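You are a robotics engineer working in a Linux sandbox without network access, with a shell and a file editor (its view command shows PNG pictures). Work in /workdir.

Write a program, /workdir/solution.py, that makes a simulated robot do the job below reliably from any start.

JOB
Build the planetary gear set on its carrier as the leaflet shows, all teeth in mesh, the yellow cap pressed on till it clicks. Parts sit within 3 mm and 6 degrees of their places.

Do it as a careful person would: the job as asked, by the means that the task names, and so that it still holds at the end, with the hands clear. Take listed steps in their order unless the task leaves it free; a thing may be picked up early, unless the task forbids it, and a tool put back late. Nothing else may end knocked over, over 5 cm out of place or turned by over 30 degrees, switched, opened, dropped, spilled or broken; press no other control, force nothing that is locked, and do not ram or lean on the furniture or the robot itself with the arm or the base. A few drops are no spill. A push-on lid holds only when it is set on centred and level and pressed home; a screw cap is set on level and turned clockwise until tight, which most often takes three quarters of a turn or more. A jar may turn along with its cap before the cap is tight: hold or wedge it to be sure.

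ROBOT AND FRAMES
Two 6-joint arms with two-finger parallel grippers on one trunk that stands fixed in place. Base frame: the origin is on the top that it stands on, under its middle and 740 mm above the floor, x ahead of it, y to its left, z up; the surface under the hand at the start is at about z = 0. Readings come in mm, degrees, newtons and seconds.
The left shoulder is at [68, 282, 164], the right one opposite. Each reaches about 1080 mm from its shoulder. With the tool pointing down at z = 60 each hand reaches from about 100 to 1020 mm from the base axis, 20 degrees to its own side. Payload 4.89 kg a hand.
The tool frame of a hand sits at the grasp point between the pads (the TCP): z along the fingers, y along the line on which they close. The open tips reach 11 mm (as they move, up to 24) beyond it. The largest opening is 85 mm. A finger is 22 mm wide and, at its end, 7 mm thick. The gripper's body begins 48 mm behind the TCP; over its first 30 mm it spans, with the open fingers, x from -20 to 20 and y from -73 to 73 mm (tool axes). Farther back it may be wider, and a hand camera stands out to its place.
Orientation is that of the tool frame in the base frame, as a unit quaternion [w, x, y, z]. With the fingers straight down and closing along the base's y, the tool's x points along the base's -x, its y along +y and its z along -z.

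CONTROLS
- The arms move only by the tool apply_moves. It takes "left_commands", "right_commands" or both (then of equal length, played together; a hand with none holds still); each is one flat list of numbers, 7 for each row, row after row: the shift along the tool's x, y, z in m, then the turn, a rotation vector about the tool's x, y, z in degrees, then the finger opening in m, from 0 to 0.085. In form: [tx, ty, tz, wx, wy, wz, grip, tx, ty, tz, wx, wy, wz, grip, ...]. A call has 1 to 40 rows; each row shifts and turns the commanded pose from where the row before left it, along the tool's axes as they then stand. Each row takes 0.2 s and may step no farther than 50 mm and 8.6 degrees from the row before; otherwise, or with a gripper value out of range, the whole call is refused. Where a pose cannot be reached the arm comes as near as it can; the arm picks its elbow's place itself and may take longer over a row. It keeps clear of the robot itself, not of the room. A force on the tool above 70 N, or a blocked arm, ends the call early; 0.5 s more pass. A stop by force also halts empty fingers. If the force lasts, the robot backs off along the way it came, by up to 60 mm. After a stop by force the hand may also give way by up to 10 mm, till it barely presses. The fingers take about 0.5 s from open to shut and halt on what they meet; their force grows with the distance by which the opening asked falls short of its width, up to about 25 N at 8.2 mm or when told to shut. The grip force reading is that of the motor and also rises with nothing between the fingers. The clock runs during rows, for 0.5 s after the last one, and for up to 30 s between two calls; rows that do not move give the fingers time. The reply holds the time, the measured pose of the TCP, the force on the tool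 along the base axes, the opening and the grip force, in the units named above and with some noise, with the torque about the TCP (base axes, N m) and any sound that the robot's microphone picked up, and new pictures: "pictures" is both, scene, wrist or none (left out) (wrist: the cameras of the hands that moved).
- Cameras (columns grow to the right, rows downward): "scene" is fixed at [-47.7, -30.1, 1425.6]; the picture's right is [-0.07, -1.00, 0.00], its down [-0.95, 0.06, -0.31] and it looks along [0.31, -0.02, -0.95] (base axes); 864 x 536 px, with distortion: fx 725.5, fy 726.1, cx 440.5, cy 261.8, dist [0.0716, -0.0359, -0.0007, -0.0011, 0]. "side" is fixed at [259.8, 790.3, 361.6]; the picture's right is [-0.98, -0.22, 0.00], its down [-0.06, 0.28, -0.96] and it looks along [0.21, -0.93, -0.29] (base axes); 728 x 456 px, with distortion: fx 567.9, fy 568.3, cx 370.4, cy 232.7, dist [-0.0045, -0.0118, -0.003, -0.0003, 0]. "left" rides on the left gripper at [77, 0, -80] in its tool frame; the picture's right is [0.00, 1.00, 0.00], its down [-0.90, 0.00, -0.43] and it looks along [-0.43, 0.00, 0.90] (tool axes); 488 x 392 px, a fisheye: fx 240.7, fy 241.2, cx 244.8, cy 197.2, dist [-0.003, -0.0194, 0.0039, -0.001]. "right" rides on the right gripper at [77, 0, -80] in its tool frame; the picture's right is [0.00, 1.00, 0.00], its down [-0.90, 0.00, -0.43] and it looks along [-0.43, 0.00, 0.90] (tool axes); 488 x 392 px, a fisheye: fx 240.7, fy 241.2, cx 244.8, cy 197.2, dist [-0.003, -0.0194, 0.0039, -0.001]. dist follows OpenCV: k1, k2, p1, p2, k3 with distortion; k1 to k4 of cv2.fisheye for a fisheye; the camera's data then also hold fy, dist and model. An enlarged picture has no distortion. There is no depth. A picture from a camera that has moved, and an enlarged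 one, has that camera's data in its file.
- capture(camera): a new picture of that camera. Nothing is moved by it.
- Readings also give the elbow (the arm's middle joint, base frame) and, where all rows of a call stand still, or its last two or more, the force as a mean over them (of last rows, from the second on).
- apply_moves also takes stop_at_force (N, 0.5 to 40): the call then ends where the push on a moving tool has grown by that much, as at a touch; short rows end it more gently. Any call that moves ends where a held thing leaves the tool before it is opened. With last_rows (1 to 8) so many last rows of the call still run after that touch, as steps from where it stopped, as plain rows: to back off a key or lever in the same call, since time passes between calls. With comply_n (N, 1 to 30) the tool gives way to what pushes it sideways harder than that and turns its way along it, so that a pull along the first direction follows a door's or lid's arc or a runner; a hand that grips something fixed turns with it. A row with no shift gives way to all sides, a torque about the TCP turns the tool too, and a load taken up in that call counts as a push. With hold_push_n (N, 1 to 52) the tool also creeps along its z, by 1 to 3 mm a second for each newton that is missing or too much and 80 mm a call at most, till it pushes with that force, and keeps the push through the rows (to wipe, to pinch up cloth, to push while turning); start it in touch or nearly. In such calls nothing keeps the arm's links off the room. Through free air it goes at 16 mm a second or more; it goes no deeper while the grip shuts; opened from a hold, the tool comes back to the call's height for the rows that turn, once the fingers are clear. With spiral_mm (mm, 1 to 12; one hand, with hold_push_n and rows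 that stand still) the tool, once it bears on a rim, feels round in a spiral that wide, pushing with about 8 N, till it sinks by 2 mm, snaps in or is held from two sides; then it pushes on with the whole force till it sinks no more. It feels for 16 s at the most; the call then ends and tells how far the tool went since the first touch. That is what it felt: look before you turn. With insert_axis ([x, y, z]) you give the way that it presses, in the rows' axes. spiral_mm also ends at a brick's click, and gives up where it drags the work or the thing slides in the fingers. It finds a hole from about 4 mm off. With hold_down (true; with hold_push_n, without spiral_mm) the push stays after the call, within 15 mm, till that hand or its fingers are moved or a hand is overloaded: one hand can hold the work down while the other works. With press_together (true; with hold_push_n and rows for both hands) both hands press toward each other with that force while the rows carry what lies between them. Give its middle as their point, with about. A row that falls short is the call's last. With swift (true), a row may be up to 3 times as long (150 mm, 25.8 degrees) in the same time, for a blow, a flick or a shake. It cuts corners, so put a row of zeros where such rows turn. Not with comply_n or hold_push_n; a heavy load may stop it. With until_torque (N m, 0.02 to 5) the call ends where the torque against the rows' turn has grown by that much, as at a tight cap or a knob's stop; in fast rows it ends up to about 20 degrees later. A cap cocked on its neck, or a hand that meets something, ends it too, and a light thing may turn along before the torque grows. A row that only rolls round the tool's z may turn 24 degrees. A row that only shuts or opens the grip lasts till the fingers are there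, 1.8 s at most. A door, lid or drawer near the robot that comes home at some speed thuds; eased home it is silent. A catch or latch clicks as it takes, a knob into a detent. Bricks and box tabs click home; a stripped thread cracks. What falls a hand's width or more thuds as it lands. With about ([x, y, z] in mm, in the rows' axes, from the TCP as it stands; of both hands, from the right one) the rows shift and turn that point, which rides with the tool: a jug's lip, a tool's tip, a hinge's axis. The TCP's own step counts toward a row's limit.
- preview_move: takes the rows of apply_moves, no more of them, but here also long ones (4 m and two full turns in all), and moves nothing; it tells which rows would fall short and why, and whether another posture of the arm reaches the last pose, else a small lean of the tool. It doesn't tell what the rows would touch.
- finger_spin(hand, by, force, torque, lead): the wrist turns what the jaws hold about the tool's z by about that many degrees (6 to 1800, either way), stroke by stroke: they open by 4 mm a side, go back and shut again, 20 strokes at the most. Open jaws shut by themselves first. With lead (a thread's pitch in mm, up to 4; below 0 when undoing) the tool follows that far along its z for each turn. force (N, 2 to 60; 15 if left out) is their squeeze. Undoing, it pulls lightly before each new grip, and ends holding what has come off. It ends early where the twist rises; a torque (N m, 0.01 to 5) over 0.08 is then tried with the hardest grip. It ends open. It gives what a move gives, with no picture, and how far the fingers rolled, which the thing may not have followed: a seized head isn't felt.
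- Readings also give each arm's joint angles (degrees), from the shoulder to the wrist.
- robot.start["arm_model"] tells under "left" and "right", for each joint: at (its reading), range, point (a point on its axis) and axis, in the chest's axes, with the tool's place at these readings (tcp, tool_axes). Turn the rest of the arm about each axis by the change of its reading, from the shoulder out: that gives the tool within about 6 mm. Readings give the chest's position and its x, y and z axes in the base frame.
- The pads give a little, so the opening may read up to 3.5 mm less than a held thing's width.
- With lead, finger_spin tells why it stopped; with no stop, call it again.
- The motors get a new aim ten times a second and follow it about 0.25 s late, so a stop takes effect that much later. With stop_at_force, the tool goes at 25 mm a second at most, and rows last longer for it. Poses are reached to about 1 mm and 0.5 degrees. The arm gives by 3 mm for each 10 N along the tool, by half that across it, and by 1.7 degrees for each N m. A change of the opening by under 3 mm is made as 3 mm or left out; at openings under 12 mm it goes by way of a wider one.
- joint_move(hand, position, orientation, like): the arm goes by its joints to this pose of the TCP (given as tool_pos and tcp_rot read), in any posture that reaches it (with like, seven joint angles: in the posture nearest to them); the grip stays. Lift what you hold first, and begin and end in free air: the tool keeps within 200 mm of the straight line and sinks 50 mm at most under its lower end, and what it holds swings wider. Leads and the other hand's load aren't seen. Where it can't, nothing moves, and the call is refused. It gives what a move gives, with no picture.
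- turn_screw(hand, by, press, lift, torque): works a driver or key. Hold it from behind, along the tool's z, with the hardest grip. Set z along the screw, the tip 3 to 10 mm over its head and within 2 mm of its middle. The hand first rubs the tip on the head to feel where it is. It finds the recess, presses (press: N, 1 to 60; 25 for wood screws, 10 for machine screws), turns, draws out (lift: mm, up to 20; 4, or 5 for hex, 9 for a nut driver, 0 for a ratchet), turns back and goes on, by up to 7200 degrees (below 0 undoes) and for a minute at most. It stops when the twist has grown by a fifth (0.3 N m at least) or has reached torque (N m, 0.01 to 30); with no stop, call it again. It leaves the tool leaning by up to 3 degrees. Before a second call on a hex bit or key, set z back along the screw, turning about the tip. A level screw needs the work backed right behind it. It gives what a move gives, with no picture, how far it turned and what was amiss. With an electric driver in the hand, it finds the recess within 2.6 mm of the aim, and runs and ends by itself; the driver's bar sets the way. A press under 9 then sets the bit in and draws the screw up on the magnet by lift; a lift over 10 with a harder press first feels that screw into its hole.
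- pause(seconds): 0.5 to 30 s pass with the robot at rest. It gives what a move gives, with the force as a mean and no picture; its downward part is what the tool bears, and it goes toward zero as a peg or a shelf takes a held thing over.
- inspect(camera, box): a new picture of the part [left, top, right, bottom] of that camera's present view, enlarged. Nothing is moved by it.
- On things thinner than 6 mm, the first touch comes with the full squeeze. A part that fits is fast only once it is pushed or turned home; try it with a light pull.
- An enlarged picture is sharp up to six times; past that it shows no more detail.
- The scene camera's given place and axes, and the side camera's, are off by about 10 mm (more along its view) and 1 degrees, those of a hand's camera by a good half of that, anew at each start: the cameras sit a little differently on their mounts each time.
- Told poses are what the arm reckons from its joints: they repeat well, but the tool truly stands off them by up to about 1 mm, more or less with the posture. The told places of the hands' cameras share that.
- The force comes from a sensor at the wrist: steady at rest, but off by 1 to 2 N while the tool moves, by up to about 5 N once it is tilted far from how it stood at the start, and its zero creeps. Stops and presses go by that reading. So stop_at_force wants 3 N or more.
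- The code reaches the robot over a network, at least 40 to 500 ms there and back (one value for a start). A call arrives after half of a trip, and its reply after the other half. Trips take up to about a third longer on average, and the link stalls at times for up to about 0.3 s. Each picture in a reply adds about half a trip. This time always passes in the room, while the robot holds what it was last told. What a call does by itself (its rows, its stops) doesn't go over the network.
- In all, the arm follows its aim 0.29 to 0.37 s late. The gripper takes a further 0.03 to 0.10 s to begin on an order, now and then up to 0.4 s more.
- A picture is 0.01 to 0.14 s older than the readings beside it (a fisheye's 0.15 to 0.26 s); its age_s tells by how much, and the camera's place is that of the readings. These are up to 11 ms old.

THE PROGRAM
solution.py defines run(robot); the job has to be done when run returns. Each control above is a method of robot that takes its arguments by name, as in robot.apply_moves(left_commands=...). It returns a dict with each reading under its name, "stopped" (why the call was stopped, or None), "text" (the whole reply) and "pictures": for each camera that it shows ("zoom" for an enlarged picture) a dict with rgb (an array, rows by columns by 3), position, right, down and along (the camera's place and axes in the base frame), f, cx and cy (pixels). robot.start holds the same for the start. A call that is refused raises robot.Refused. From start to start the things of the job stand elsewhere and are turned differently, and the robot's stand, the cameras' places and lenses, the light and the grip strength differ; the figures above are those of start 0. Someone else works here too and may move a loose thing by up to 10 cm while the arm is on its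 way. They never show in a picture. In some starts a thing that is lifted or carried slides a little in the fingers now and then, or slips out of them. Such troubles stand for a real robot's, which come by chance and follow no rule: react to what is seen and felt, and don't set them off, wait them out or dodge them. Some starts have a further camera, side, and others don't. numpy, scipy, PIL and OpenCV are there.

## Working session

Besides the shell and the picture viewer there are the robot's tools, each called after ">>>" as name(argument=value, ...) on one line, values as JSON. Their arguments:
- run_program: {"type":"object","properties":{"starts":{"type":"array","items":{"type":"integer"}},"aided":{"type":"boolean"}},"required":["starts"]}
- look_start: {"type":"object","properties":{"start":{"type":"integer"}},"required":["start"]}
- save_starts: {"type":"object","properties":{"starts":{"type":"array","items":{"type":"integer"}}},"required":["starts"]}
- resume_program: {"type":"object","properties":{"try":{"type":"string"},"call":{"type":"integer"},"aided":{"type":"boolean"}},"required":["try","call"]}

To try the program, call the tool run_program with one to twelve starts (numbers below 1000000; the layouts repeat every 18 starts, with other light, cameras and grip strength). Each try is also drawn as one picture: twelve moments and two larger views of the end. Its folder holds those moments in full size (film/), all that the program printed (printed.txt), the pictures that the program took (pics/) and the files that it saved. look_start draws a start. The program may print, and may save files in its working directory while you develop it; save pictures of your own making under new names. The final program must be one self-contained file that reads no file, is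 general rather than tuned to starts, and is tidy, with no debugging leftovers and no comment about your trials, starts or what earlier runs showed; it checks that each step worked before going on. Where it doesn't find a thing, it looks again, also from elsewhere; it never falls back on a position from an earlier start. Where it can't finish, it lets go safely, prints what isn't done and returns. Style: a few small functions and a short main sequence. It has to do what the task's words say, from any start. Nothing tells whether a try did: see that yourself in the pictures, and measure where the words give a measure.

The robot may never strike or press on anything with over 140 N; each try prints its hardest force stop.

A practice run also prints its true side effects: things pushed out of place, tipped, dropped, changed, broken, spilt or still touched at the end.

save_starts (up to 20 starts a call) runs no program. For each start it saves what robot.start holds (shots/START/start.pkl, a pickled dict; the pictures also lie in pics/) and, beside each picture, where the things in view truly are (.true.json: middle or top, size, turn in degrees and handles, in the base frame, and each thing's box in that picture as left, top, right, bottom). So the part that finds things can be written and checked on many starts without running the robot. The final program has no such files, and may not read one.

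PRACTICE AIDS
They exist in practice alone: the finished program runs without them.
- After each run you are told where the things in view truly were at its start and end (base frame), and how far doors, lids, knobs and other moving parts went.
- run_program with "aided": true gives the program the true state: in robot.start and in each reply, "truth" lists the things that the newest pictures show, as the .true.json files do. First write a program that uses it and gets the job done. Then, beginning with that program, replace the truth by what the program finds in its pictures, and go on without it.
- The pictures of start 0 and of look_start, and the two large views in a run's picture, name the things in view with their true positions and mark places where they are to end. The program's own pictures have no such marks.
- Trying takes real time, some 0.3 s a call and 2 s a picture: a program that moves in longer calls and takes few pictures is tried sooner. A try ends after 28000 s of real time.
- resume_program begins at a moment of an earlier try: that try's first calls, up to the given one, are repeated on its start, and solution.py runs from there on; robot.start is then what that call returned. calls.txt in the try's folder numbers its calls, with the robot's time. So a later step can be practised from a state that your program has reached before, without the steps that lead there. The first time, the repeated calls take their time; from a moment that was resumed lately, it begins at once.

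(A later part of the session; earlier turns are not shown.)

>>> run_program(starts=[111,112,113,114,115,117,119,121,123,124], aided=true)

```text
start 111: the program ran to its end; ended at 26 s after 25 calls; force stops 0; side effects: none; picture: runs/009_start111/film.png
truly, at the start (base frame, mm): planet pin middle [427.0, 446.0, 26.0], turned -90.0 degrees; flanged bush middle [202.0, 258.0, 12.0], turned -147.0 degrees; planet gear middle [251.0, 58.0, 11.0], turned -42.0 degrees; planet pin middle [427.0, 392.0, 26.0], turned -90.0 degrees; flanged bush middle [491.0, 425.0, 12.0], turned -47.0 degrees; planet gear middle [249.0, 138.0, 11.0], turned 161.0 degrees; planet pin middle [427.0, 338.0, 26.0], turned -90.0 degrees; flanged bush middle [546.0, 200.0, 12.0], turned 86.0 degrees; planet gear middle [412.0, -361.0, 11.0], turned -71.0 degrees; planet pin middle [427.0, 284.0, 26.0], turned -90.0 degrees; flanged bush middle [205.0, 392.0, 12.0], turned -77.0 degrees; planet gear middle [127.0, -60.0, 11.0], turned 176.0 degrees; ring gear middle [199.0, -257.0, 9.0], turned -85.0 degrees; sun gear middle [521.0, 507.0, 36.0], turned 142.0 degrees; carrier plate middle [472.0, -92.0, 13.0], turned -89.0 degrees; ball bearing middle [333.0, 316.0, 17.0], turned 147.0 degrees
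truly, at the end (base frame, mm): planet pin middle [427.0, 446.0, 26.0], turned -90.0 degrees; flanged bush middle [202.0, 258.0, 12.0], turned -147.0 degrees; planet gear middle [251.0, 58.0, 11.0], turned -42.0 degrees; planet pin middle [427.0, 392.0, 26.0], turned -90.0 degrees; flanged bush middle [491.0, 425.0, 12.0], turned -47.0 degrees; planet gear middle [249.0, 138.0, 11.0], turned 161.0 degrees; planet pin middle [427.0, 338.0, 26.0], turned -90.0 degrees; flanged bush middle [546.0, 200.0, 12.0], turned 86.0 degrees; planet gear middle [412.0, -361.0, 11.0], turned -71.0 degrees; planet pin middle [427.0, 284.0, 26.0], turned -90.0 degrees; flanged bush middle [205.0, 392.0, 12.0], turned -77.0 degrees; planet gear middle [127.0, -60.0, 11.0], turned 176.0 degrees; ring gear middle [199.0, -257.0, 9.0], turned -85.0 degrees; sun gear middle [521.0, 507.0, 36.0], turned 142.0 degrees; carrier plate middle [472.0, -92.0, 13.0], turned -89.0 degrees; ball bearing middle [333.0, 316.0, 17.0], turned 147.0 degrees

start 112: the program ran to its end; ended at 24 s after 25 calls; force stops 0; side effects: none; picture: runs/009_start112/film.png
truly, at the start (base frame, mm): planet pin middle [427.0, 346.0, 26.0], turned -90.0 degrees; flanged bush middle [300.0, 268.0, 24.0], turned 119.0 degrees; planet gear middle [253.0, -37.0, 11.0], turned -105.0 degrees; planet pin middle [427.0, 292.0, 26.0], turned -90.0 degrees; flanged bush middle [396.0, 137.0, 12.0], turned -99.0 degrees; planet gear middle [276.0, -155.0, 11.0], turned 134.0 degrees; planet pin middle [427.0, 238.0, 26.0], turned -90.0 degrees; flanged bush middle [250.0, 297.0, 12.0], turned 52.0 degrees; planet gear middle [147.0, 34.0, 11.0], turned -50.0 degrees; planet pin middle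 [427.0, 184.0, 26.0], turned -90.0 degrees; flanged bush middle [494.0, 49.0, 12.0], turned 143.0 degrees; planet gear middle [140.0, -216.0, 11.0], turned 162.0 degrees; ring gear middle [231.0, -369.0, 9.0], turned 104.0 degrees; sun gear middle [552.0, 296.0, 18.0], turned 108.0 degrees; carrier plate middle [470.0, -190.0, 13.0], turned -90.0 degrees; ball bearing middle [549.0, -14.0, 5.0], turned -86.0 degrees
truly, at the end (base frame, mm): planet pin middle [427.0, 346.0, 26.0], turned -90.0 degrees; flanged bush middle [300.0, 268.0, 24.0], turned 119.0 degrees; planet gear middle [253.0, -37.0, 11.0], turned -105.0 degrees; planet pin middle [427.0, 292.0, 26.0], turned -90.0 degrees; flanged bush middle [396.0, 137.0, 12.0], turned -99.0 degrees; planet gear middle [276.0, -155.0, 11.0], turned 134.0 degrees; planet pin middle [427.0, 238.0, 26.0], turned -90.0 degrees; flanged bush middle [250.0, 297.0, 12.0], turned 52.0 degrees; planet gear middle [147.0, 34.0, 11.0], turned -50.0 degrees; planet pin middle [427.0, 184.0, 26.0], turned -90.0 degrees; flanged bush middle [494.0, 49.0, 12.0], turned 143.0 degrees; planet gear middle [140.0, -216.0, 11.0], turned 162.0 degrees; ring gear middle [231.0, -369.0, 9.0], turned 104.0 degrees; sun gear middle [552.0, 296.0, 18.0], turned 108.0 degrees; carrier plate middle [470.0, -190.0, 13.0], turned -90.0 degrees; ball bearing middle [549.0, -14.0, 5.0], turned -86.0 degrees

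start 113: the program ran to its end; ended at 21 s after 25 calls; force stops 0; side effects: none; picture: runs/009_start113/film.png
truly, at the start (base frame, mm): planet pin middle [427.0, 346.0, 26.0], turned -90.0 degrees; flanged bush middle [484.0, 145.0, 12.0], turned -61.0 degrees; planet gear middle [351.0, -136.0, 11.0], turned -58.0 degrees; planet pin middle [427.0, 292.0, 26.0], turned -90.0 degrees; flanged bush middle [286.0, 66.0, 12.0], turned -24.0 degrees; planet gear middle [252.0, -3.0, 11.0], turned -105.0 degrees; planet pin middle [427.0, 238.0, 26.0], turned -90.0 degrees; flanged bush middle [166.0, 159.0, 12.0], turned 69.0 degrees; planet gear middle [512.0, 37.0, 11.0], turned 170.0 degrees; planet pin middle [427.0, 184.0, 26.0], turned -90.0 degrees; flanged bush middle [251.0, -101.0, 12.0], turned 64.0 degrees; planet gear middle [173.0, 66.0, 11.0], turned 96.0 degrees; ring gear middle [202.0, -242.0, 9.0], turned -113.0 degrees; sun gear middle [239.0, 308.0, 36.0], turned 99.0 degrees; carrier plate middle [470.0, -190.0, 13.0], turned -90.0 degrees; ball bearing middle [329.0, 278.0, 17.0], turned 19.0 degrees
truly, at the end (base frame, mm): planet pin middle [427.0, 346.0, 26.0], turned -90.0 degrees; flanged bush middle [484.0, 145.0, 12.0], turned -61.0 degrees; planet gear middle [351.0, -136.0, 11.0], turned -58.0 degrees; planet pin middle [427.0, 292.0, 26.0], turned -90.0 degrees; flanged bush middle [286.0, 66.0, 12.0], turned -24.0 degrees; planet gear middle [252.0, -3.0, 11.0], turned -105.0 degrees; planet pin middle [427.0, 238.0, 26.0], turned -90.0 degrees; flanged bush middle [166.0, 159.0, 12.0], turned 69.0 degrees; planet gear middle [512.0, 37.0, 11.0], turned 170.0 degrees; planet pin middle [427.0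, 184.0, 26.0], turned -90.0 degrees; flanged bush middle [251.0, -101.0, 12.0], turned 64.0 degrees; planet gear middle [173.0, 66.0, 11.0], turned 96.0 degrees; ring gear middle [202.0, -242.0, 9.0], turned -113.0 degrees; sun gear middle [239.0, 308.0, 36.0], turned 99.0 degrees; carrier plate middle [470.0, -190.0, 13.0], turned -90.0 degrees; ball bearing middle [329.0, 278.0, 17.0], turned 19.0 degrees

start 114: the program ran to its end; ended at 26 s after 25 calls; force stops 0; side effects: none; picture: runs/009_start114/film.png
truly, at the start (base frame, mm): planet pin middle [427.0, 346.0, 26.0], turned -90.0 degrees; flanged bush middle [315.0, 119.0, 12.0], turned 63.0 degrees; planet gear middle [249.0, -236.0, 11.0], turned 29.0 degrees; planet pin middle [427.0, 292.0, 26.0], turned -90.0 degrees; flanged bush middle [500.0, 386.0, 12.0], turned -168.0 degrees; planet gear middle [255.0, -10.0, 11.0], turned 25.0 degrees; planet pin middle [427.0, 238.0, 26.0], turned -90.0 degrees; flanged bush middle [362.0, 436.0, 12.0], turned 149.0 degrees; planet gear middle [279.0, -139.0, 11.0], turned -21.0 degrees; planet pin middle [427.0, 184.0, 26.0], turned -90.0 degrees; flanged bush middle [556.0, 35.0, 12.0], turned -74.0 degrees; planet gear middle [554.0, -27.0, 11.0], turned 142.0 degrees; ring gear middle [387.0, -385.0, 11.0], turned -4.0 degrees; sun gear middle [209.0, 308.0, 36.0], turned 67.0 degrees; carrier plate middle [476.0, -190.0, 13.0], turned -99.0 degrees; ball bearing middle [583.0, 285.0, 5.0], turned 53.0 degrees
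truly, at the end (base frame, mm): planet pin middle [427.0, 346.0, 26.0], turned -90.0 degrees; flanged bush middle [315.0, 119.0, 12.0], turned 63.0 degrees; planet gear middle [249.0, -236.0, 11.0], turned 29.0 degrees; planet pin middle [427.0, 292.0, 26.0], turned -90.0 degrees; flanged bush middle [500.0, 386.0, 12.0], turned -168.0 degrees; planet gear middle [255.0, -10.0, 11.0], turned 25.0 degrees; planet pin middle [427.0, 238.0, 26.0], turned -90.0 degrees; flanged bush middle [362.0, 436.0, 12.0], turned 149.0 degrees; planet gear middle [279.0, -139.0, 11.0], turned -21.0 degrees; planet pin middle [427.0, 184.0, 26.0], turned -90.0 degrees; flanged bush middle [556.0, 35.0, 12.0], turned -74.0 degrees; planet gear middle [554.0, -27.0, 11.0], turned 142.0 degrees; ring gear middle [387.0, -385.0, 11.0], turned -4.0 degrees; sun gear middle [209.0, 308.0, 36.0], turned 67.0 degrees; carrier plate middle [476.0, -190.0, 13.0], turned -99.0 degrees; ball bearing middle [583.0, 285.0, 5.0], turned 53.0 degrees

start 115: the program ran to its end; ended at 22 s after 25 calls; force stops 0; side effects: none; picture: runs/009_start115/film.png
truly, at the start (base frame, mm): planet pin middle [377.0, 296.0, 26.0], turned -90.0 degrees; flanged bush middle [332.0, 140.0, 24.0], turned 43.0 degrees; planet gear middle [460.0, -22.0, 11.0], turned -115.0 degrees; planet pin middle [377.0, 242.0, 26.0], turned -90.0 degrees; flanged bush middle [162.0, 312.0, 12.0], turned -73.0 degrees; planet gear middle [130.0, 19.0, 11.0], turned -5.0 degrees; planet pin middle [377.0, 188.0, 26.0], turned -90.0 degrees; flanged bush middle [181.0, 267.0, 12.0], turned -120.0 degrees; planet gear middle [112.0, -299.0, 11.0], turned 170.0 degrees; planet pin middle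 [377.0, 134.0, 26.0], turned -90.0 degrees; flanged bush middle [194.0, -115.0, 12.0], turned -125.0 degrees; planet gear middle [313.0, -259.0, 11.0], turned 60.0 degrees; ring gear middle [341.0, -455.0, 11.0], turned 173.0 degrees; sun gear middle [207.0, -15.0, 36.0], turned -91.0 degrees; carrier plate middle [420.0, -240.0, 13.0], turned -90.0 degrees; ball bearing middle [279.0, 313.0, 17.0], turned -144.0 degrees
truly, at the end (base frame, mm): planet pin middle [377.0, 296.0, 26.0], turned -90.0 degrees; flanged bush middle [332.0, 140.0, 24.0], turned 43.0 degrees; planet gear middle [460.0, -22.0, 11.0], turned -115.0 degrees; planet pin middle [377.0, 242.0, 26.0], turned -90.0 degrees; flanged bush middle [162.0, 312.0, 12.0], turned -73.0 degrees; planet gear middle [130.0, 19.0, 11.0], turned -5.0 degrees; planet pin middle [377.0, 188.0, 26.0], turned -90.0 degrees; flanged bush middle [181.0, 267.0, 12.0], turned -120.0 degrees; planet gear middle [112.0, -299.0, 11.0], turned 170.0 degrees; planet pin middle [377.0, 134.0, 26.0], turned -90.0 degrees; flanged bush middle [194.0, -115.0, 12.0], turned -125.0 degrees; planet gear middle [313.0, -259.0, 11.0], turned 60.0 degrees; ring gear middle [341.0, -455.0, 11.0], turned 173.0 degrees; sun gear middle [207.0, -15.0, 36.0], turned -91.0 degrees; carrier plate middle [420.0, -240.0, 13.0], turned -90.0 degrees; ball bearing middle [279.0, 313.0, 17.0], turned -144.0 degrees

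start 117: the program ran to its end; ended at 25 s after 25 calls; force stops 0; side effects: none; picture: runs/009_start117/film.png
truly, at the start (base frame, mm): planet pin middle [427.0, 446.0, 26.0], turned -90.0 degrees; flanged bush middle [241.0, 297.0, 12.0], turned 146.0 degrees; planet gear middle [194.0, 204.0, 11.0], turned 126.0 degrees; planet pin middle [427.0, 392.0, 26.0], turned -90.0 degrees; flanged bush middle [247.0, 113.0, 12.0], turned 150.0 degrees; planet gear middle [104.0, -131.0, 11.0], turned -52.0 degrees; planet pin middle [427.0, 338.0, 26.0], turned -90.0 degrees; flanged bush middle [522.0, 342.0, 12.0], turned -45.0 degrees; planet gear middle [515.0, 274.0, 11.0], turned 55.0 degrees; planet pin middle [427.0, 284.0, 26.0], turned -90.0 degrees; flanged bush middle [521.0, 55.0, 12.0], turned -139.0 degrees; planet gear middle [356.0, -55.0, 11.0], turned 72.0 degrees; ring gear middle [420.0, -327.0, 11.0], turned 179.0 degrees; sun gear middle [326.0, 493.0, 36.0], turned -43.0 degrees; carrier plate middle [470.0, -90.0, 13.0], turned -90.0 degrees; ball bearing middle [348.0, 245.0, 13.0], turned -179.0 degrees
truly, at the end (base frame, mm): planet pin middle [427.0, 446.0, 26.0], turned -90.0 degrees; flanged bush middle [241.0, 297.0, 12.0], turned 146.0 degrees; planet gear middle [194.0, 204.0, 11.0], turned 126.0 degrees; planet pin middle [427.0, 392.0, 26.0], turned -90.0 degrees; flanged bush middle [247.0, 113.0, 12.0], turned 150.0 degrees; planet gear middle [104.0, -131.0, 11.0], turned -52.0 degrees; planet pin middle [427.0, 338.0, 26.0], turned -90.0 degrees; flanged bush middle [522.0, 342.0, 12.0], turned -45.0 degrees; planet gear middle [515.0, 274.0, 11.0], turned 55.0 degrees; planet pin middle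 [427.0, 284.0, 26.0], turned -90.0 degrees; flanged bush middle [521.0, 55.0, 12.0], turned -139.0 degrees; planet gear middle [356.0, -55.0, 11.0], turned 72.0 degrees; ring gear middle [420.0, -327.0, 11.0], turned 179.0 degrees; sun gear middle [326.0, 493.0, 36.0], turned -43.0 degrees; carrier plate middle [470.0, -90.0, 13.0], turned -90.0 degrees; ball bearing middle [348.0, 245.0, 13.0], turned -179.0 degrees

start 119: the program ran to its end; ended at 25 s after 25 calls; force stops 0; side effects: none; picture: runs/009_start119/film.png
truly, at the start (base frame, mm): planet pin middle [377.0, 346.0, 26.0], turned -90.0 degrees; flanged bush middle [344.0, 370.0, 24.0], turned -170.0 degrees; planet gear middle [152.0, 58.0, 11.0], turned -82.0 degrees; planet pin middle [377.0, 292.0, 26.0], turned -90.0 degrees; flanged bush middle [236.0, 10.0, 12.0], turned -63.0 degrees; planet gear middle [9.0, -221.0, 11.0], turned 158.0 degrees; planet pin middle [377.0, 238.0, 26.0], turned -90.0 degrees; flanged bush middle [508.0, 157.0, 12.0], turned -166.0 degrees; planet gear middle [168.0, 149.0, 11.0], turned 11.0 degrees; planet pin middle [377.0, 184.0, 26.0], turned -90.0 degrees; flanged bush middle [343.0, 100.0, 12.0], turned -159.0 degrees; planet gear middle [270.0, -232.0, 11.0], turned 60.0 degrees; ring gear middle [290.0, -404.0, 11.0], turned -127.0 degrees; sun gear middle [471.0, 211.0, 36.0], turned -4.0 degrees; carrier plate middle [421.0, -190.0, 13.0], turned -90.0 degrees; ball bearing middle [390.0, 485.0, 5.0], turned -68.0 degrees
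truly, at the end (base frame, mm): planet pin middle [377.0, 346.0, 26.0], turned -90.0 degrees; flanged bush middle [344.0, 370.0, 24.0], turned -170.0 degrees; planet gear middle [152.0, 58.0, 11.0], turned -82.0 degrees; planet pin middle [377.0, 292.0, 26.0], turned -90.0 degrees; flanged bush middle [236.0, 10.0, 12.0], turned -63.0 degrees; planet gear middle [9.0, -221.0, 11.0], turned 158.0 degrees; planet pin middle [377.0, 238.0, 26.0], turned -90.0 degrees; flanged bush middle [508.0, 157.0, 12.0], turned -166.0 degrees; planet gear middle [168.0, 149.0, 11.0], turned 11.0 degrees; planet pin middle [377.0, 184.0, 26.0], turned -90.0 degrees; flanged bush middle [343.0, 100.0, 12.0], turned -159.0 degrees; planet gear middle [270.0, -232.0, 11.0], turned 60.0 degrees; ring gear middle [290.0, -404.0, 11.0], turned -127.0 degrees; sun gear middle [471.0, 211.0, 36.0], turned -4.0 degrees; carrier plate middle [421.0, -190.0, 13.0], turned -90.0 degrees; ball bearing middle [390.0, 485.0, 5.0], turned -68.0 degrees

start 121: the program ran to its end; ended at 31 s after 25 calls; force stops 0; side effects: none; picture: runs/009_start121/film.png
truly, at the start (base frame, mm): planet pin middle [427.0, 346.0, 26.0], turned -90.0 degrees; flanged bush middle [250.0, 216.0, 12.0], turned -17.0 degrees; planet gear middle [258.0, -8.0, 11.0], turned 149.0 degrees; planet pin middle [427.0, 292.0, 26.0], turned -90.0 degrees; flanged bush middle [497.0, 128.0, 12.0], turned 49.0 degrees; planet gear middle [150.0, 55.0, 11.0], turned 120.0 degrees; planet pin middle [427.0, 238.0, 26.0], turned -90.0 degrees; flanged bush middle [493.0, 287.0, 12.0], turned 18.0 degrees; planet gear middle [517.0, -93.0, 11.0], turned -7.0 degrees; planet pin middle [427.0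, 184.0, 26.0], turned -90.0 degrees; flanged bush middle [292.0, 96.0, 12.0], turned 46.0 degrees; planet gear middle [154.0, -106.0, 11.0], turned -121.0 degrees; ring gear middle [409.0, -434.0, 11.0], turned -54.0 degrees; sun gear middle [262.0, 439.0, 36.0], turned -28.0 degrees; carrier plate middle [470.0, -190.0, 13.0], turned -90.0 degrees; ball bearing middle [224.0, 94.0, 5.0], turned 32.0 degrees
truly, at the end (base frame, mm): planet pin middle [427.0, 346.0, 26.0], turned -90.0 degrees; flanged bush middle [250.0, 216.0, 12.0], turned -17.0 degrees; planet gear middle [258.0, -8.0, 11.0], turned 149.0 degrees; planet pin middle [427.0, 292.0, 26.0], turned -90.0 degrees; flanged bush middle [497.0, 128.0, 12.0], turned 49.0 degrees; planet gear middle [150.0, 55.0, 11.0], turned 120.0 degrees; planet pin middle [427.0, 238.0, 26.0], turned -90.0 degrees; flanged bush middle [493.0, 287.0, 12.0], turned 18.0 degrees; planet gear middle [517.0, -93.0, 11.0], turned -7.0 degrees; planet pin middle [427.0, 184.0, 26.0], turned -90.0 degrees; flanged bush middle [292.0, 96.0, 12.0], turned 46.0 degrees; planet gear middle [154.0, -106.0, 11.0], turned -121.0 degrees; ring gear middle [409.0, -434.0, 11.0], turned -54.0 degrees; sun gear middle [262.0, 439.0, 36.0], turned -28.0 degrees; carrier plate middle [470.0, -190.0, 13.0], turned -90.0 degrees; ball bearing middle [224.0, 94.0, 5.0], turned 32.0 degrees

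start 123: the program ran to its end; ended at 22 s after 25 calls; force stops 0; side effects: none; picture: runs/009_start123/film.png
truly, at the start (base frame, mm): planet pin middle [427.0, 346.0, 26.0], turned -90.0 degrees; flanged bush middle [489.0, 371.0, 9.0], turned -87.0 degrees; planet gear middle [319.0, -264.0, 11.0], turned -59.0 degrees; planet pin middle [427.0, 292.0, 26.0], turned -90.0 degrees; flanged bush middle [358.0, 258.0, 24.0], turned -90.0 degrees; planet gear middle [195.0, 77.0, 11.0], turned 109.0 degrees; planet pin middle [427.0, 238.0, 26.0], turned -90.0 degrees; flanged bush middle [250.0, 182.0, 12.0], turned 134.0 degrees; planet gear middle [288.0, -130.0, 11.0], turned -92.0 degrees; planet pin middle [427.0, 184.0, 26.0], turned -90.0 degrees; flanged bush middle [337.0, 128.0, 12.0], turned 19.0 degrees; planet gear middle [365.0, -135.0, 11.0], turned 0.0 degrees; ring gear middle [259.0, -413.0, 9.0], turned 154.0 degrees; sun gear middle [269.0, 94.0, 36.0], turned 81.0 degrees; carrier plate middle [470.0, -190.0, 13.0], turned -90.0 degrees; ball bearing middle [533.0, 70.0, 5.0], turned 45.0 degrees
truly, at the end (base frame, mm): planet pin middle [427.0, 346.0, 26.0], turned -90.0 degrees; flanged bush middle [489.0, 371.0, 9.0], turned -87.0 degrees; planet gear middle [319.0, -264.0, 11.0], turned -59.0 degrees; planet pin middle [427.0, 292.0, 26.0], turned -90.0 degrees; flanged bush middle [358.0, 258.0, 24.0], turned -90.0 degrees; planet gear middle [195.0, 77.0, 11.0], turned 109.0 degrees; planet pin middle [427.0, 238.0, 26.0], turned -90.0 degrees; flanged bush middle [250.0, 182.0, 12.0], turned 134.0 degrees; planet gear middle [288.0, -130.0, 11.0], turned -92.0 degrees; planet pin middle [427.0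, 184.0, 26.0], turned -90.0 degrees; flanged bush middle [337.0, 128.0, 12.0], turned 19.0 degrees; planet gear middle [365.0, -135.0, 11.0], turned 0.0 degrees; ring gear middle [259.0, -413.0, 9.0], turned 154.0 degrees; sun gear middle [269.0, 94.0, 36.0], turned 81.0 degrees; carrier plate middle [470.0, -190.0, 13.0], turned -90.0 degrees; ball bearing middle [533.0, 70.0, 5.0], turned 45.0 degrees

start 124: the program ran to its end; ended at 29 s after 25 calls; force stops 0; side effects: none; picture: runs/009_start124/film.png
truly, at the start (base frame, mm): planet pin middle [427.0, 346.0, 26.0], turned -90.0 degrees; flanged bush middle [213.0, 102.0, 12.0], turned 123.0 degrees; planet gear middle [528.0, -51.0, 11.0], turned -180.0 degrees; planet pin middle [427.0, 292.0, 26.0], turned -90.0 degrees; flanged bush middle [541.0, 179.0, 12.0], turned -28.0 degrees; planet gear middle [308.0, -129.0, 11.0], turned 130.0 degrees; planet pin middle [427.0, 238.0, 26.0], turned -90.0 degrees; flanged bush middle [538.0, 234.0, 12.0], turned -57.0 degrees; planet gear middle [520.0, 63.0, 11.0], turned -141.0 degrees; planet pin middle [427.0, 184.0, 26.0], turned -90.0 degrees; flanged bush middle [283.0, 54.0, 12.0], turned -90.0 degrees; planet gear middle [143.0, 31.0, 11.0], turned 20.0 degrees; ring gear middle [210.0, -307.0, 9.0], turned 105.0 degrees; sun gear middle [218.0, 41.0, 36.0], turned -153.0 degrees; carrier plate middle [470.0, -190.0, 13.0], turned -90.0 degrees; ball bearing middle [250.0, 264.0, 12.0], turned 20.0 degrees
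truly, at the end (base frame, mm): planet pin middle [427.0, 346.0, 26.0], turned -90.0 degrees; flanged bush middle [213.0, 102.0, 12.0], turned 123.0 degrees; planet gear middle [528.0, -51.0, 11.0], turned -180.0 degrees; planet pin middle [427.0, 292.0, 26.0], turned -90.0 degrees; flanged bush middle [541.0, 179.0, 12.0], turned -28.0 degrees; planet gear middle [308.0, -129.0, 11.0], turned 130.0 degrees; planet pin middle [427.0, 238.0, 26.0], turned -90.0 degrees; flanged bush middle [538.0, 234.0, 12.0], turned -57.0 degrees; planet gear middle [520.0, 63.0, 11.0], turned -141.0 degrees; planet pin middle [427.0, 184.0, 26.0], turned -90.0 degrees; flanged bush middle [283.0, 54.0, 12.0], turned -90.0 degrees; planet gear middle [143.0, 31.0, 11.0], turned 20.0 degrees; ring gear middle [210.0, -307.0, 9.0], turned 105.0 degrees; sun gear middle [218.0, 41.0, 36.0], turned -153.0 degrees; carrier plate middle [470.0, -190.0, 13.0], turned -90.0 degrees; ball bearing middle [250.0, 264.0, 12.0], turned 20.0 degrees
```

```bash
cd /workdir; grep -l head runs/009*/log.txt; grep -h -i "short\|stopped in" runs/009*/log.txt | cut -c1-250 | head
```

```text
(no output)
```

```bash
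cd /workdir; ls; ls dev v runs; cat dev/lib1.py; cat dev/vis0.py; cat dev/e5.py; cat mont.py tr.py
```

```text
dev
mont.py
pics
runs
shots
solution.py
start0
tr.py
v
dev:
ax_bearing.pkl
ax_bush.pkl
ax_cap.pkl
ax_pin.pkl
ax_planet.pkl
ax_sun.pkl
d0_left.pkl
d0_right.pkl
d_left.pkl
d_right.pkl
e1.py
e2.py
e3.py
e4.py
e5.py
lib0.py
lib1.py
m1.py
m2.py
m3.py
m4.py
vis0.py

runs:
002_start0
003_start0
004_start0
006_start0
007_start7
008_start108
008_start109
008_start110
009_start111
009_start112
009_start113
009_start114
009_start115
009_start117
009_start119
009_start121
009_start123
009_start124

v:
a.png
b.png
c.png
s0.png
s1.png
import numpy as np, cv2, pickle, time
import builtins
def print(*a,**k):
    with open("log.txt","a") as f: builtins.print(*a,file=f,**k)
from scipy.spatial.transform import Rotation as Rot
np.set_printoptions(precision=2,suppress=True,linewidth=200)
DOWN=np.diag([-1.,1,-1])
def Rz(a): return Rot.from_euler('z',a,degrees=True).as_matrix()
def Ry(a): return Rot.from_euler('y',a,degrees=True).as_matrix()
def Rx(a): return Rot.from_euler('x',a,degrees=True).as_matrix()
def tip(w): return np.interp(w,[0,10,25,35,45,55,70,85],[23.8,24,23.6,22.7,21.4,19.8,15.9,10.7])
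class Hand:
    def __init__(s,robot,side):
        s.robot=robot;s.side=side;s.grip=85.;s.read(robot.start);s.cp,s.cR=s.p,s.R
    def read(s,r):
        s.r=r
        s.p=np.array(r[s.side+'_tool_pos'],float);q=r[s.side+'_tcp_rot']
        s.R=Rot.from_quat([*q[1:],q[0]]).as_matrix()
        s.F=np.array(r[s.side+'_wrist_force']);s.M=np.array(r[s.side+'_moment']);s.open=r[s.side+'_opening']
        return r
    def rows(s,p,R,grip,step=45,turn=8):
        n=max(1,int(np.ceil(max(np.linalg.norm(p-s.cp)/step,np.degrees(Rot.from_matrix(s.cR.T@R).magnitude())/turn))))
        w=Rot.from_matrix(s.cR.T@R).as_rotvec()/n;Rk=s.cR;out=[]
        for k in range(n):
            out+=[*(Rk.T@(p-s.cp)/n/1000),*np.degrees(w),grip/1000];Rk=Rk@Rot.from_rotvec(w).as_matrix()
        return out
    def go(s,p=None,R=None,grip=None,step=45,still=0,**kw):
        p=s.cp if p is None else np.array(p,float);R=s.cR if R is None else R
        if grip is not None:s.grip=grip
        rows=s.rows(p,R,s.grip,step)+[0,0,0,0,0,0,s.grip/1000]*still
        r=s.read(s.robot.apply_moves(**{s.side+'_commands':[float(v) for v in rows]},**kw))
        print(s.side,'t',r['time_s'],'p',s.p,'err',s.p-p,'rerr %.2f'%np.degrees(Rot.from_matrix(s.R.T@R).magnitude()),'F',s.F,'M',s.M,'open',s.open,r[s.side+'_gripper_force'],r['stopped'] or '',
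              [l for l in r['text'].split('\n') if not l.startswith(('left_','right_','time','chest','stopped')) and 'allow' not in l] or '')
        if r['stopped'] or kw.get('hold_push_n') or np.linalg.norm(s.p-p)>4: s.cp,s.cR=s.p,s.R
        else: s.cp,s.cR=p,R
        return r
    def px(s,X):
        c=s.robot.start['pictures'][s.side]
        q=np.array([[0,1,0],[-.9033,0,-.429],[-.429,0,.9033]])@(s.R.T@(X-s.p)-[77,0,-80])
        th=np.arctan2(np.hypot(q[0],q[1]),q[2]);k=c['dist'];d=th*(1+k[0]*th**2+k[1]*th**4+k[2]*th**6+k[3]*th**8)
        return np.array([c['cx'],c['cy']])+c['f']*d*q[:2]/np.hypot(q[0],q[1]),np.linalg.norm(q),c['f']
    def zoom(s,X,rad,name):
        u,d,f=s.px(np.array(X,float));h=f*rad/d
        box=[int(max(0,u[0]-h)),int(max(0,u[1]-h)),int(min(487,u[0]+h)),int(min(391,u[1]+h))]
        r=s.robot.inspect(camera=s.side,box=box);z=r['pictures']['zoom']
        print(name,box,r['text'][:12],z['f'],z['cx'],z['cy'],z['rgb'].shape,list(r))
        pickle.dump(dict(pic=z,p=s.p,R=s.R,side=s.side,X=np.array(X,float),truth=s.r.get('truth')),open(name+'.pkl','wb'))
        cv2.imwrite(name+'.jpg',z['rgb'][:,:,::-1])
        return z
    def cap(s,name,cam=None):
        r=s.robot.capture(camera=cam or s.side);z=r['pictures'][cam or s.side]
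        cv2.imwrite(name+'.jpg',z['rgb'][:,:,::-1]);pickle.dump(dict(pic=z,p=s.p,R=s.R,side=s.side),open(name+'.pkl','wb'))
def campose(X,d,R,ang):
    "tool position that sees X at distance d, ang degrees from the tool's z toward the fingers"
    a=np.radians(ang)
    return np.array(X)-R@([77,0,-80]+d*np.array([-np.sin(a),0,np.cos(a)]))
def zoomfix(robot,cam,X,rad,name):
    c=robot.start['pictures'][cam];q=np.array([c['right'],c['down'],c['along']])@(np.array(X)-c['position'])
    u=np.array([c['cx'],c['cy']])+c['f']*q[:2]/q[2];h=c['f']*rad/q[2];H,W=c['rgb'].shape[:2]
    z=robot.inspect(camera=cam,box=[int(max(0,u[0]-1.6*h)),int(max(0,u[1]-h)),int(min(W-1,u[0]+1.6*h)),int(min(H-1,u[1]+h))])['pictures']['zoom']
    pickle.dump(dict(pic=z,X=np.array(X,float)),open(name+'.pkl','wb'));cv2.imwrite(name+'.jpg',z['rgb'][:,:,::-1])
import numpy as np, cv2, pickle
from scipy.spatial.transform import Rotation as Rot
from scipy.optimize import least_squares
np.set_printoptions(precision=2,suppress=True,linewidth=200)
class View:
    def __init__(s,pic,delta=np.zeros(6)):
        s.rgb=pic['rgb'];s.f=pic['f'];s.c=np.array([pic['cx'],pic['cy']])
        s.A0=Rot.from_matrix(np.array([pic['right'],pic['down'],pic['along']]).T).as_matrix();s.p0=np.array(pic['position'],float)
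        s.set(delta)
        s.img=cv2.GaussianBlur(np.sqrt(s.rgb.astype(np.float32)+4)*16,(0,0),0.9)
    def set(s,d):
        s.A=s.A0@Rot.from_rotvec(d[3:]).as_matrix();s.p=s.p0+s.A0@d[:3];return s
    def px(s,X):
        q=(X-s.p)@s.A;return s.c+s.f*q[...,:2]/q[...,2:]
    def ground(s,u,z):
        u=np.asarray(u,float);d=np.concatenate([(u-s.c)/s.f,np.ones(u.shape[:-1]+(1,))],-1)@s.A.T
        return s.p+d*(z-s.p[2])/d[...,2:]
    def edges(s,X,T,w):
        u=s.px(X);t=s.px(X+.1*T)-u;n=np.c_[-t[:,1],t[:,0]];n/=np.linalg.norm(n,axis=1)[:,None]+1e-9
        k=np.arange(-w-1,w+1.01,.5);m=(u[:,None]+k[None,:,None]*n[:,None]).astype(np.float32)
        v=cv2.remap(s.img,m[...,0],m[...,1],cv2.INTER_CUBIC,borderMode=cv2.BORDER_REPLICATE)
        g=np.linalg.norm(v[:,2:]-v[:,:-2],axis=2);k=k[1:-1]
        pk=(g[:,1:-1]>=g[:,2:])&(g[:,1:-1]>g[:,:-2])
        sc=pk*np.minimum(g[:,1:-1],25)*np.exp(-.5*(k[1:-1]/(.6*w))**2);j=sc.argmax(1)+1;i=np.arange(len(j))
        a,b,c=g[i,j-1],g[i,j],g[i,j+1];off=k[j]+.25*(a-c)/np.minimum(a-2*b+c,-1e-6)
        ok=(sc.max(1)>0)&(b>4)&(u>3).all(1)&(u<np.array(s.rgb.shape[1::-1])-3).all(1)
        return u+off[:,None]*n,n,ok,b
def circ(r,z,c=(0,0),n=48):
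    a=np.arange(n)*2*np.pi/n
    return np.c_[c[0]+r*np.cos(a),c[1]+r*np.sin(a),np.full(n,z)],np.c_[-np.sin(a),np.cos(a),0*a]
def load(f): return pickle.load(open(f,'rb'))
def draw(v,Xs,scale=2,col=(255,0,255)):
    im=cv2.resize(v.rgb[:,:,::-1],None,fx=scale,fy=scale,interpolation=cv2.INTER_CUBIC).copy()
    for u in v.px(Xs): 
        if np.abs(u).max()<5000: cv2.circle(im,tuple(np.round(((u+.5)*scale-.5)*16).astype(int)),12,col,-1,cv2.LINE_AA,4)
    return im
def run(robot):
    L=Hand(robot,'left');Rr=Hand(robot,'right')
    Rr.go([480,-400,330],DOWN);L.go([480,400,330],DOWN)
    T={}
    def add(r):
        for t in r['truth']:T[(t['name'],tuple(t['centre']))]=t
    r=robot.capture(camera='scene');c=r['pictures']['scene'];cv2.imwrite('scene.jpg',c['rgb'][:,:,::-1])
    add(r);add(robot.start)
    X=np.array([[x,y,0] for x in(0,640) for y in(-600,600)],float)
    q=(X-c['position'])@np.array([c['right'],c['down'],c['along']]).T;u=np.array([c['cx'],c['cy']])+c['f']*q[:,:2]/q[:,2:]
    lo=np.maximum(u.min(0),0);hi=np.minimum(u.max(0),[863,535]);print(lo,hi)
    w=(hi-lo)*.56;Z=[];HZ=[]
    for a in (lo[0],hi[0]-w[0]):
        for b in (lo[1],hi[1]-w[1]):
            Z.append(robot.inspect(camera='scene',box=[int(a),int(b),int(a+w[0]),int(b+w[1])])['pictures']['zoom'])
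    for H,sg in((L,1),(Rr,-1)):
        for (x,y) in((440,400),(420,110),(170,110),(190,340)):
            R=Rz(0)@DOWN@Ry(0 if x>300 else 25)
            X=np.array([x,sg*y,10]);p=campose(X,400,R,10 if x>300 else 5)
            H.go(p,R);z=H.zoom(X,175,'h');HZ.append(z)
        H.go([480,sg*400,330],DOWN)
    pickle.dump(dict(Z=Z,HZ=HZ,raw=c,truth=list(T.values())),open('survey.pkl','wb'))
import cv2,sys,numpy as np
def mont(files,cols,out,w=None,labels=None):
    ims=[cv2.imread(f) if isinstance(f,str) else f for f in files]
    if w: ims=[cv2.resize(i,(w,int(i.shape[0]*w/i.shape[1])),interpolation=cv2.INTER_AREA if i.shape[1]>w else cv2.INTER_CUBIC) for i in ims]
    H=max(i.shape[0] for i in ims);W=max(i.shape[1] for i in ims)
    rows=(len(ims)+cols-1)//cols
    M=np.zeros((rows*H,cols*W,3),np.uint8)
    for k,i in enumerate(ims):
        r,c=divmod(k,cols);M[r*H:r*H+i.shape[0],c*W:c*W+i.shape[1]]=i
        if labels: cv2.putText(M,str(labels[k]),(c*W+4,r*H+16),0,0.55,(0,0,255),2)
    cv2.imwrite(out,M)
if __name__=='__main__':
    mont(sys.argv[4:],int(sys.argv[2]),sys.argv[1],int(sys.argv[3]) or None)
import json,pickle,glob
def truth(s):
    T={}
    for f in glob.glob(f'/workdir/shots/{s}/pics/*.true.json'):
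        for t in json.load(open(f))['things']:
            T[(t['name'],tuple(t['centre']))]=t
    return [T[k] for k in sorted(T)]
```

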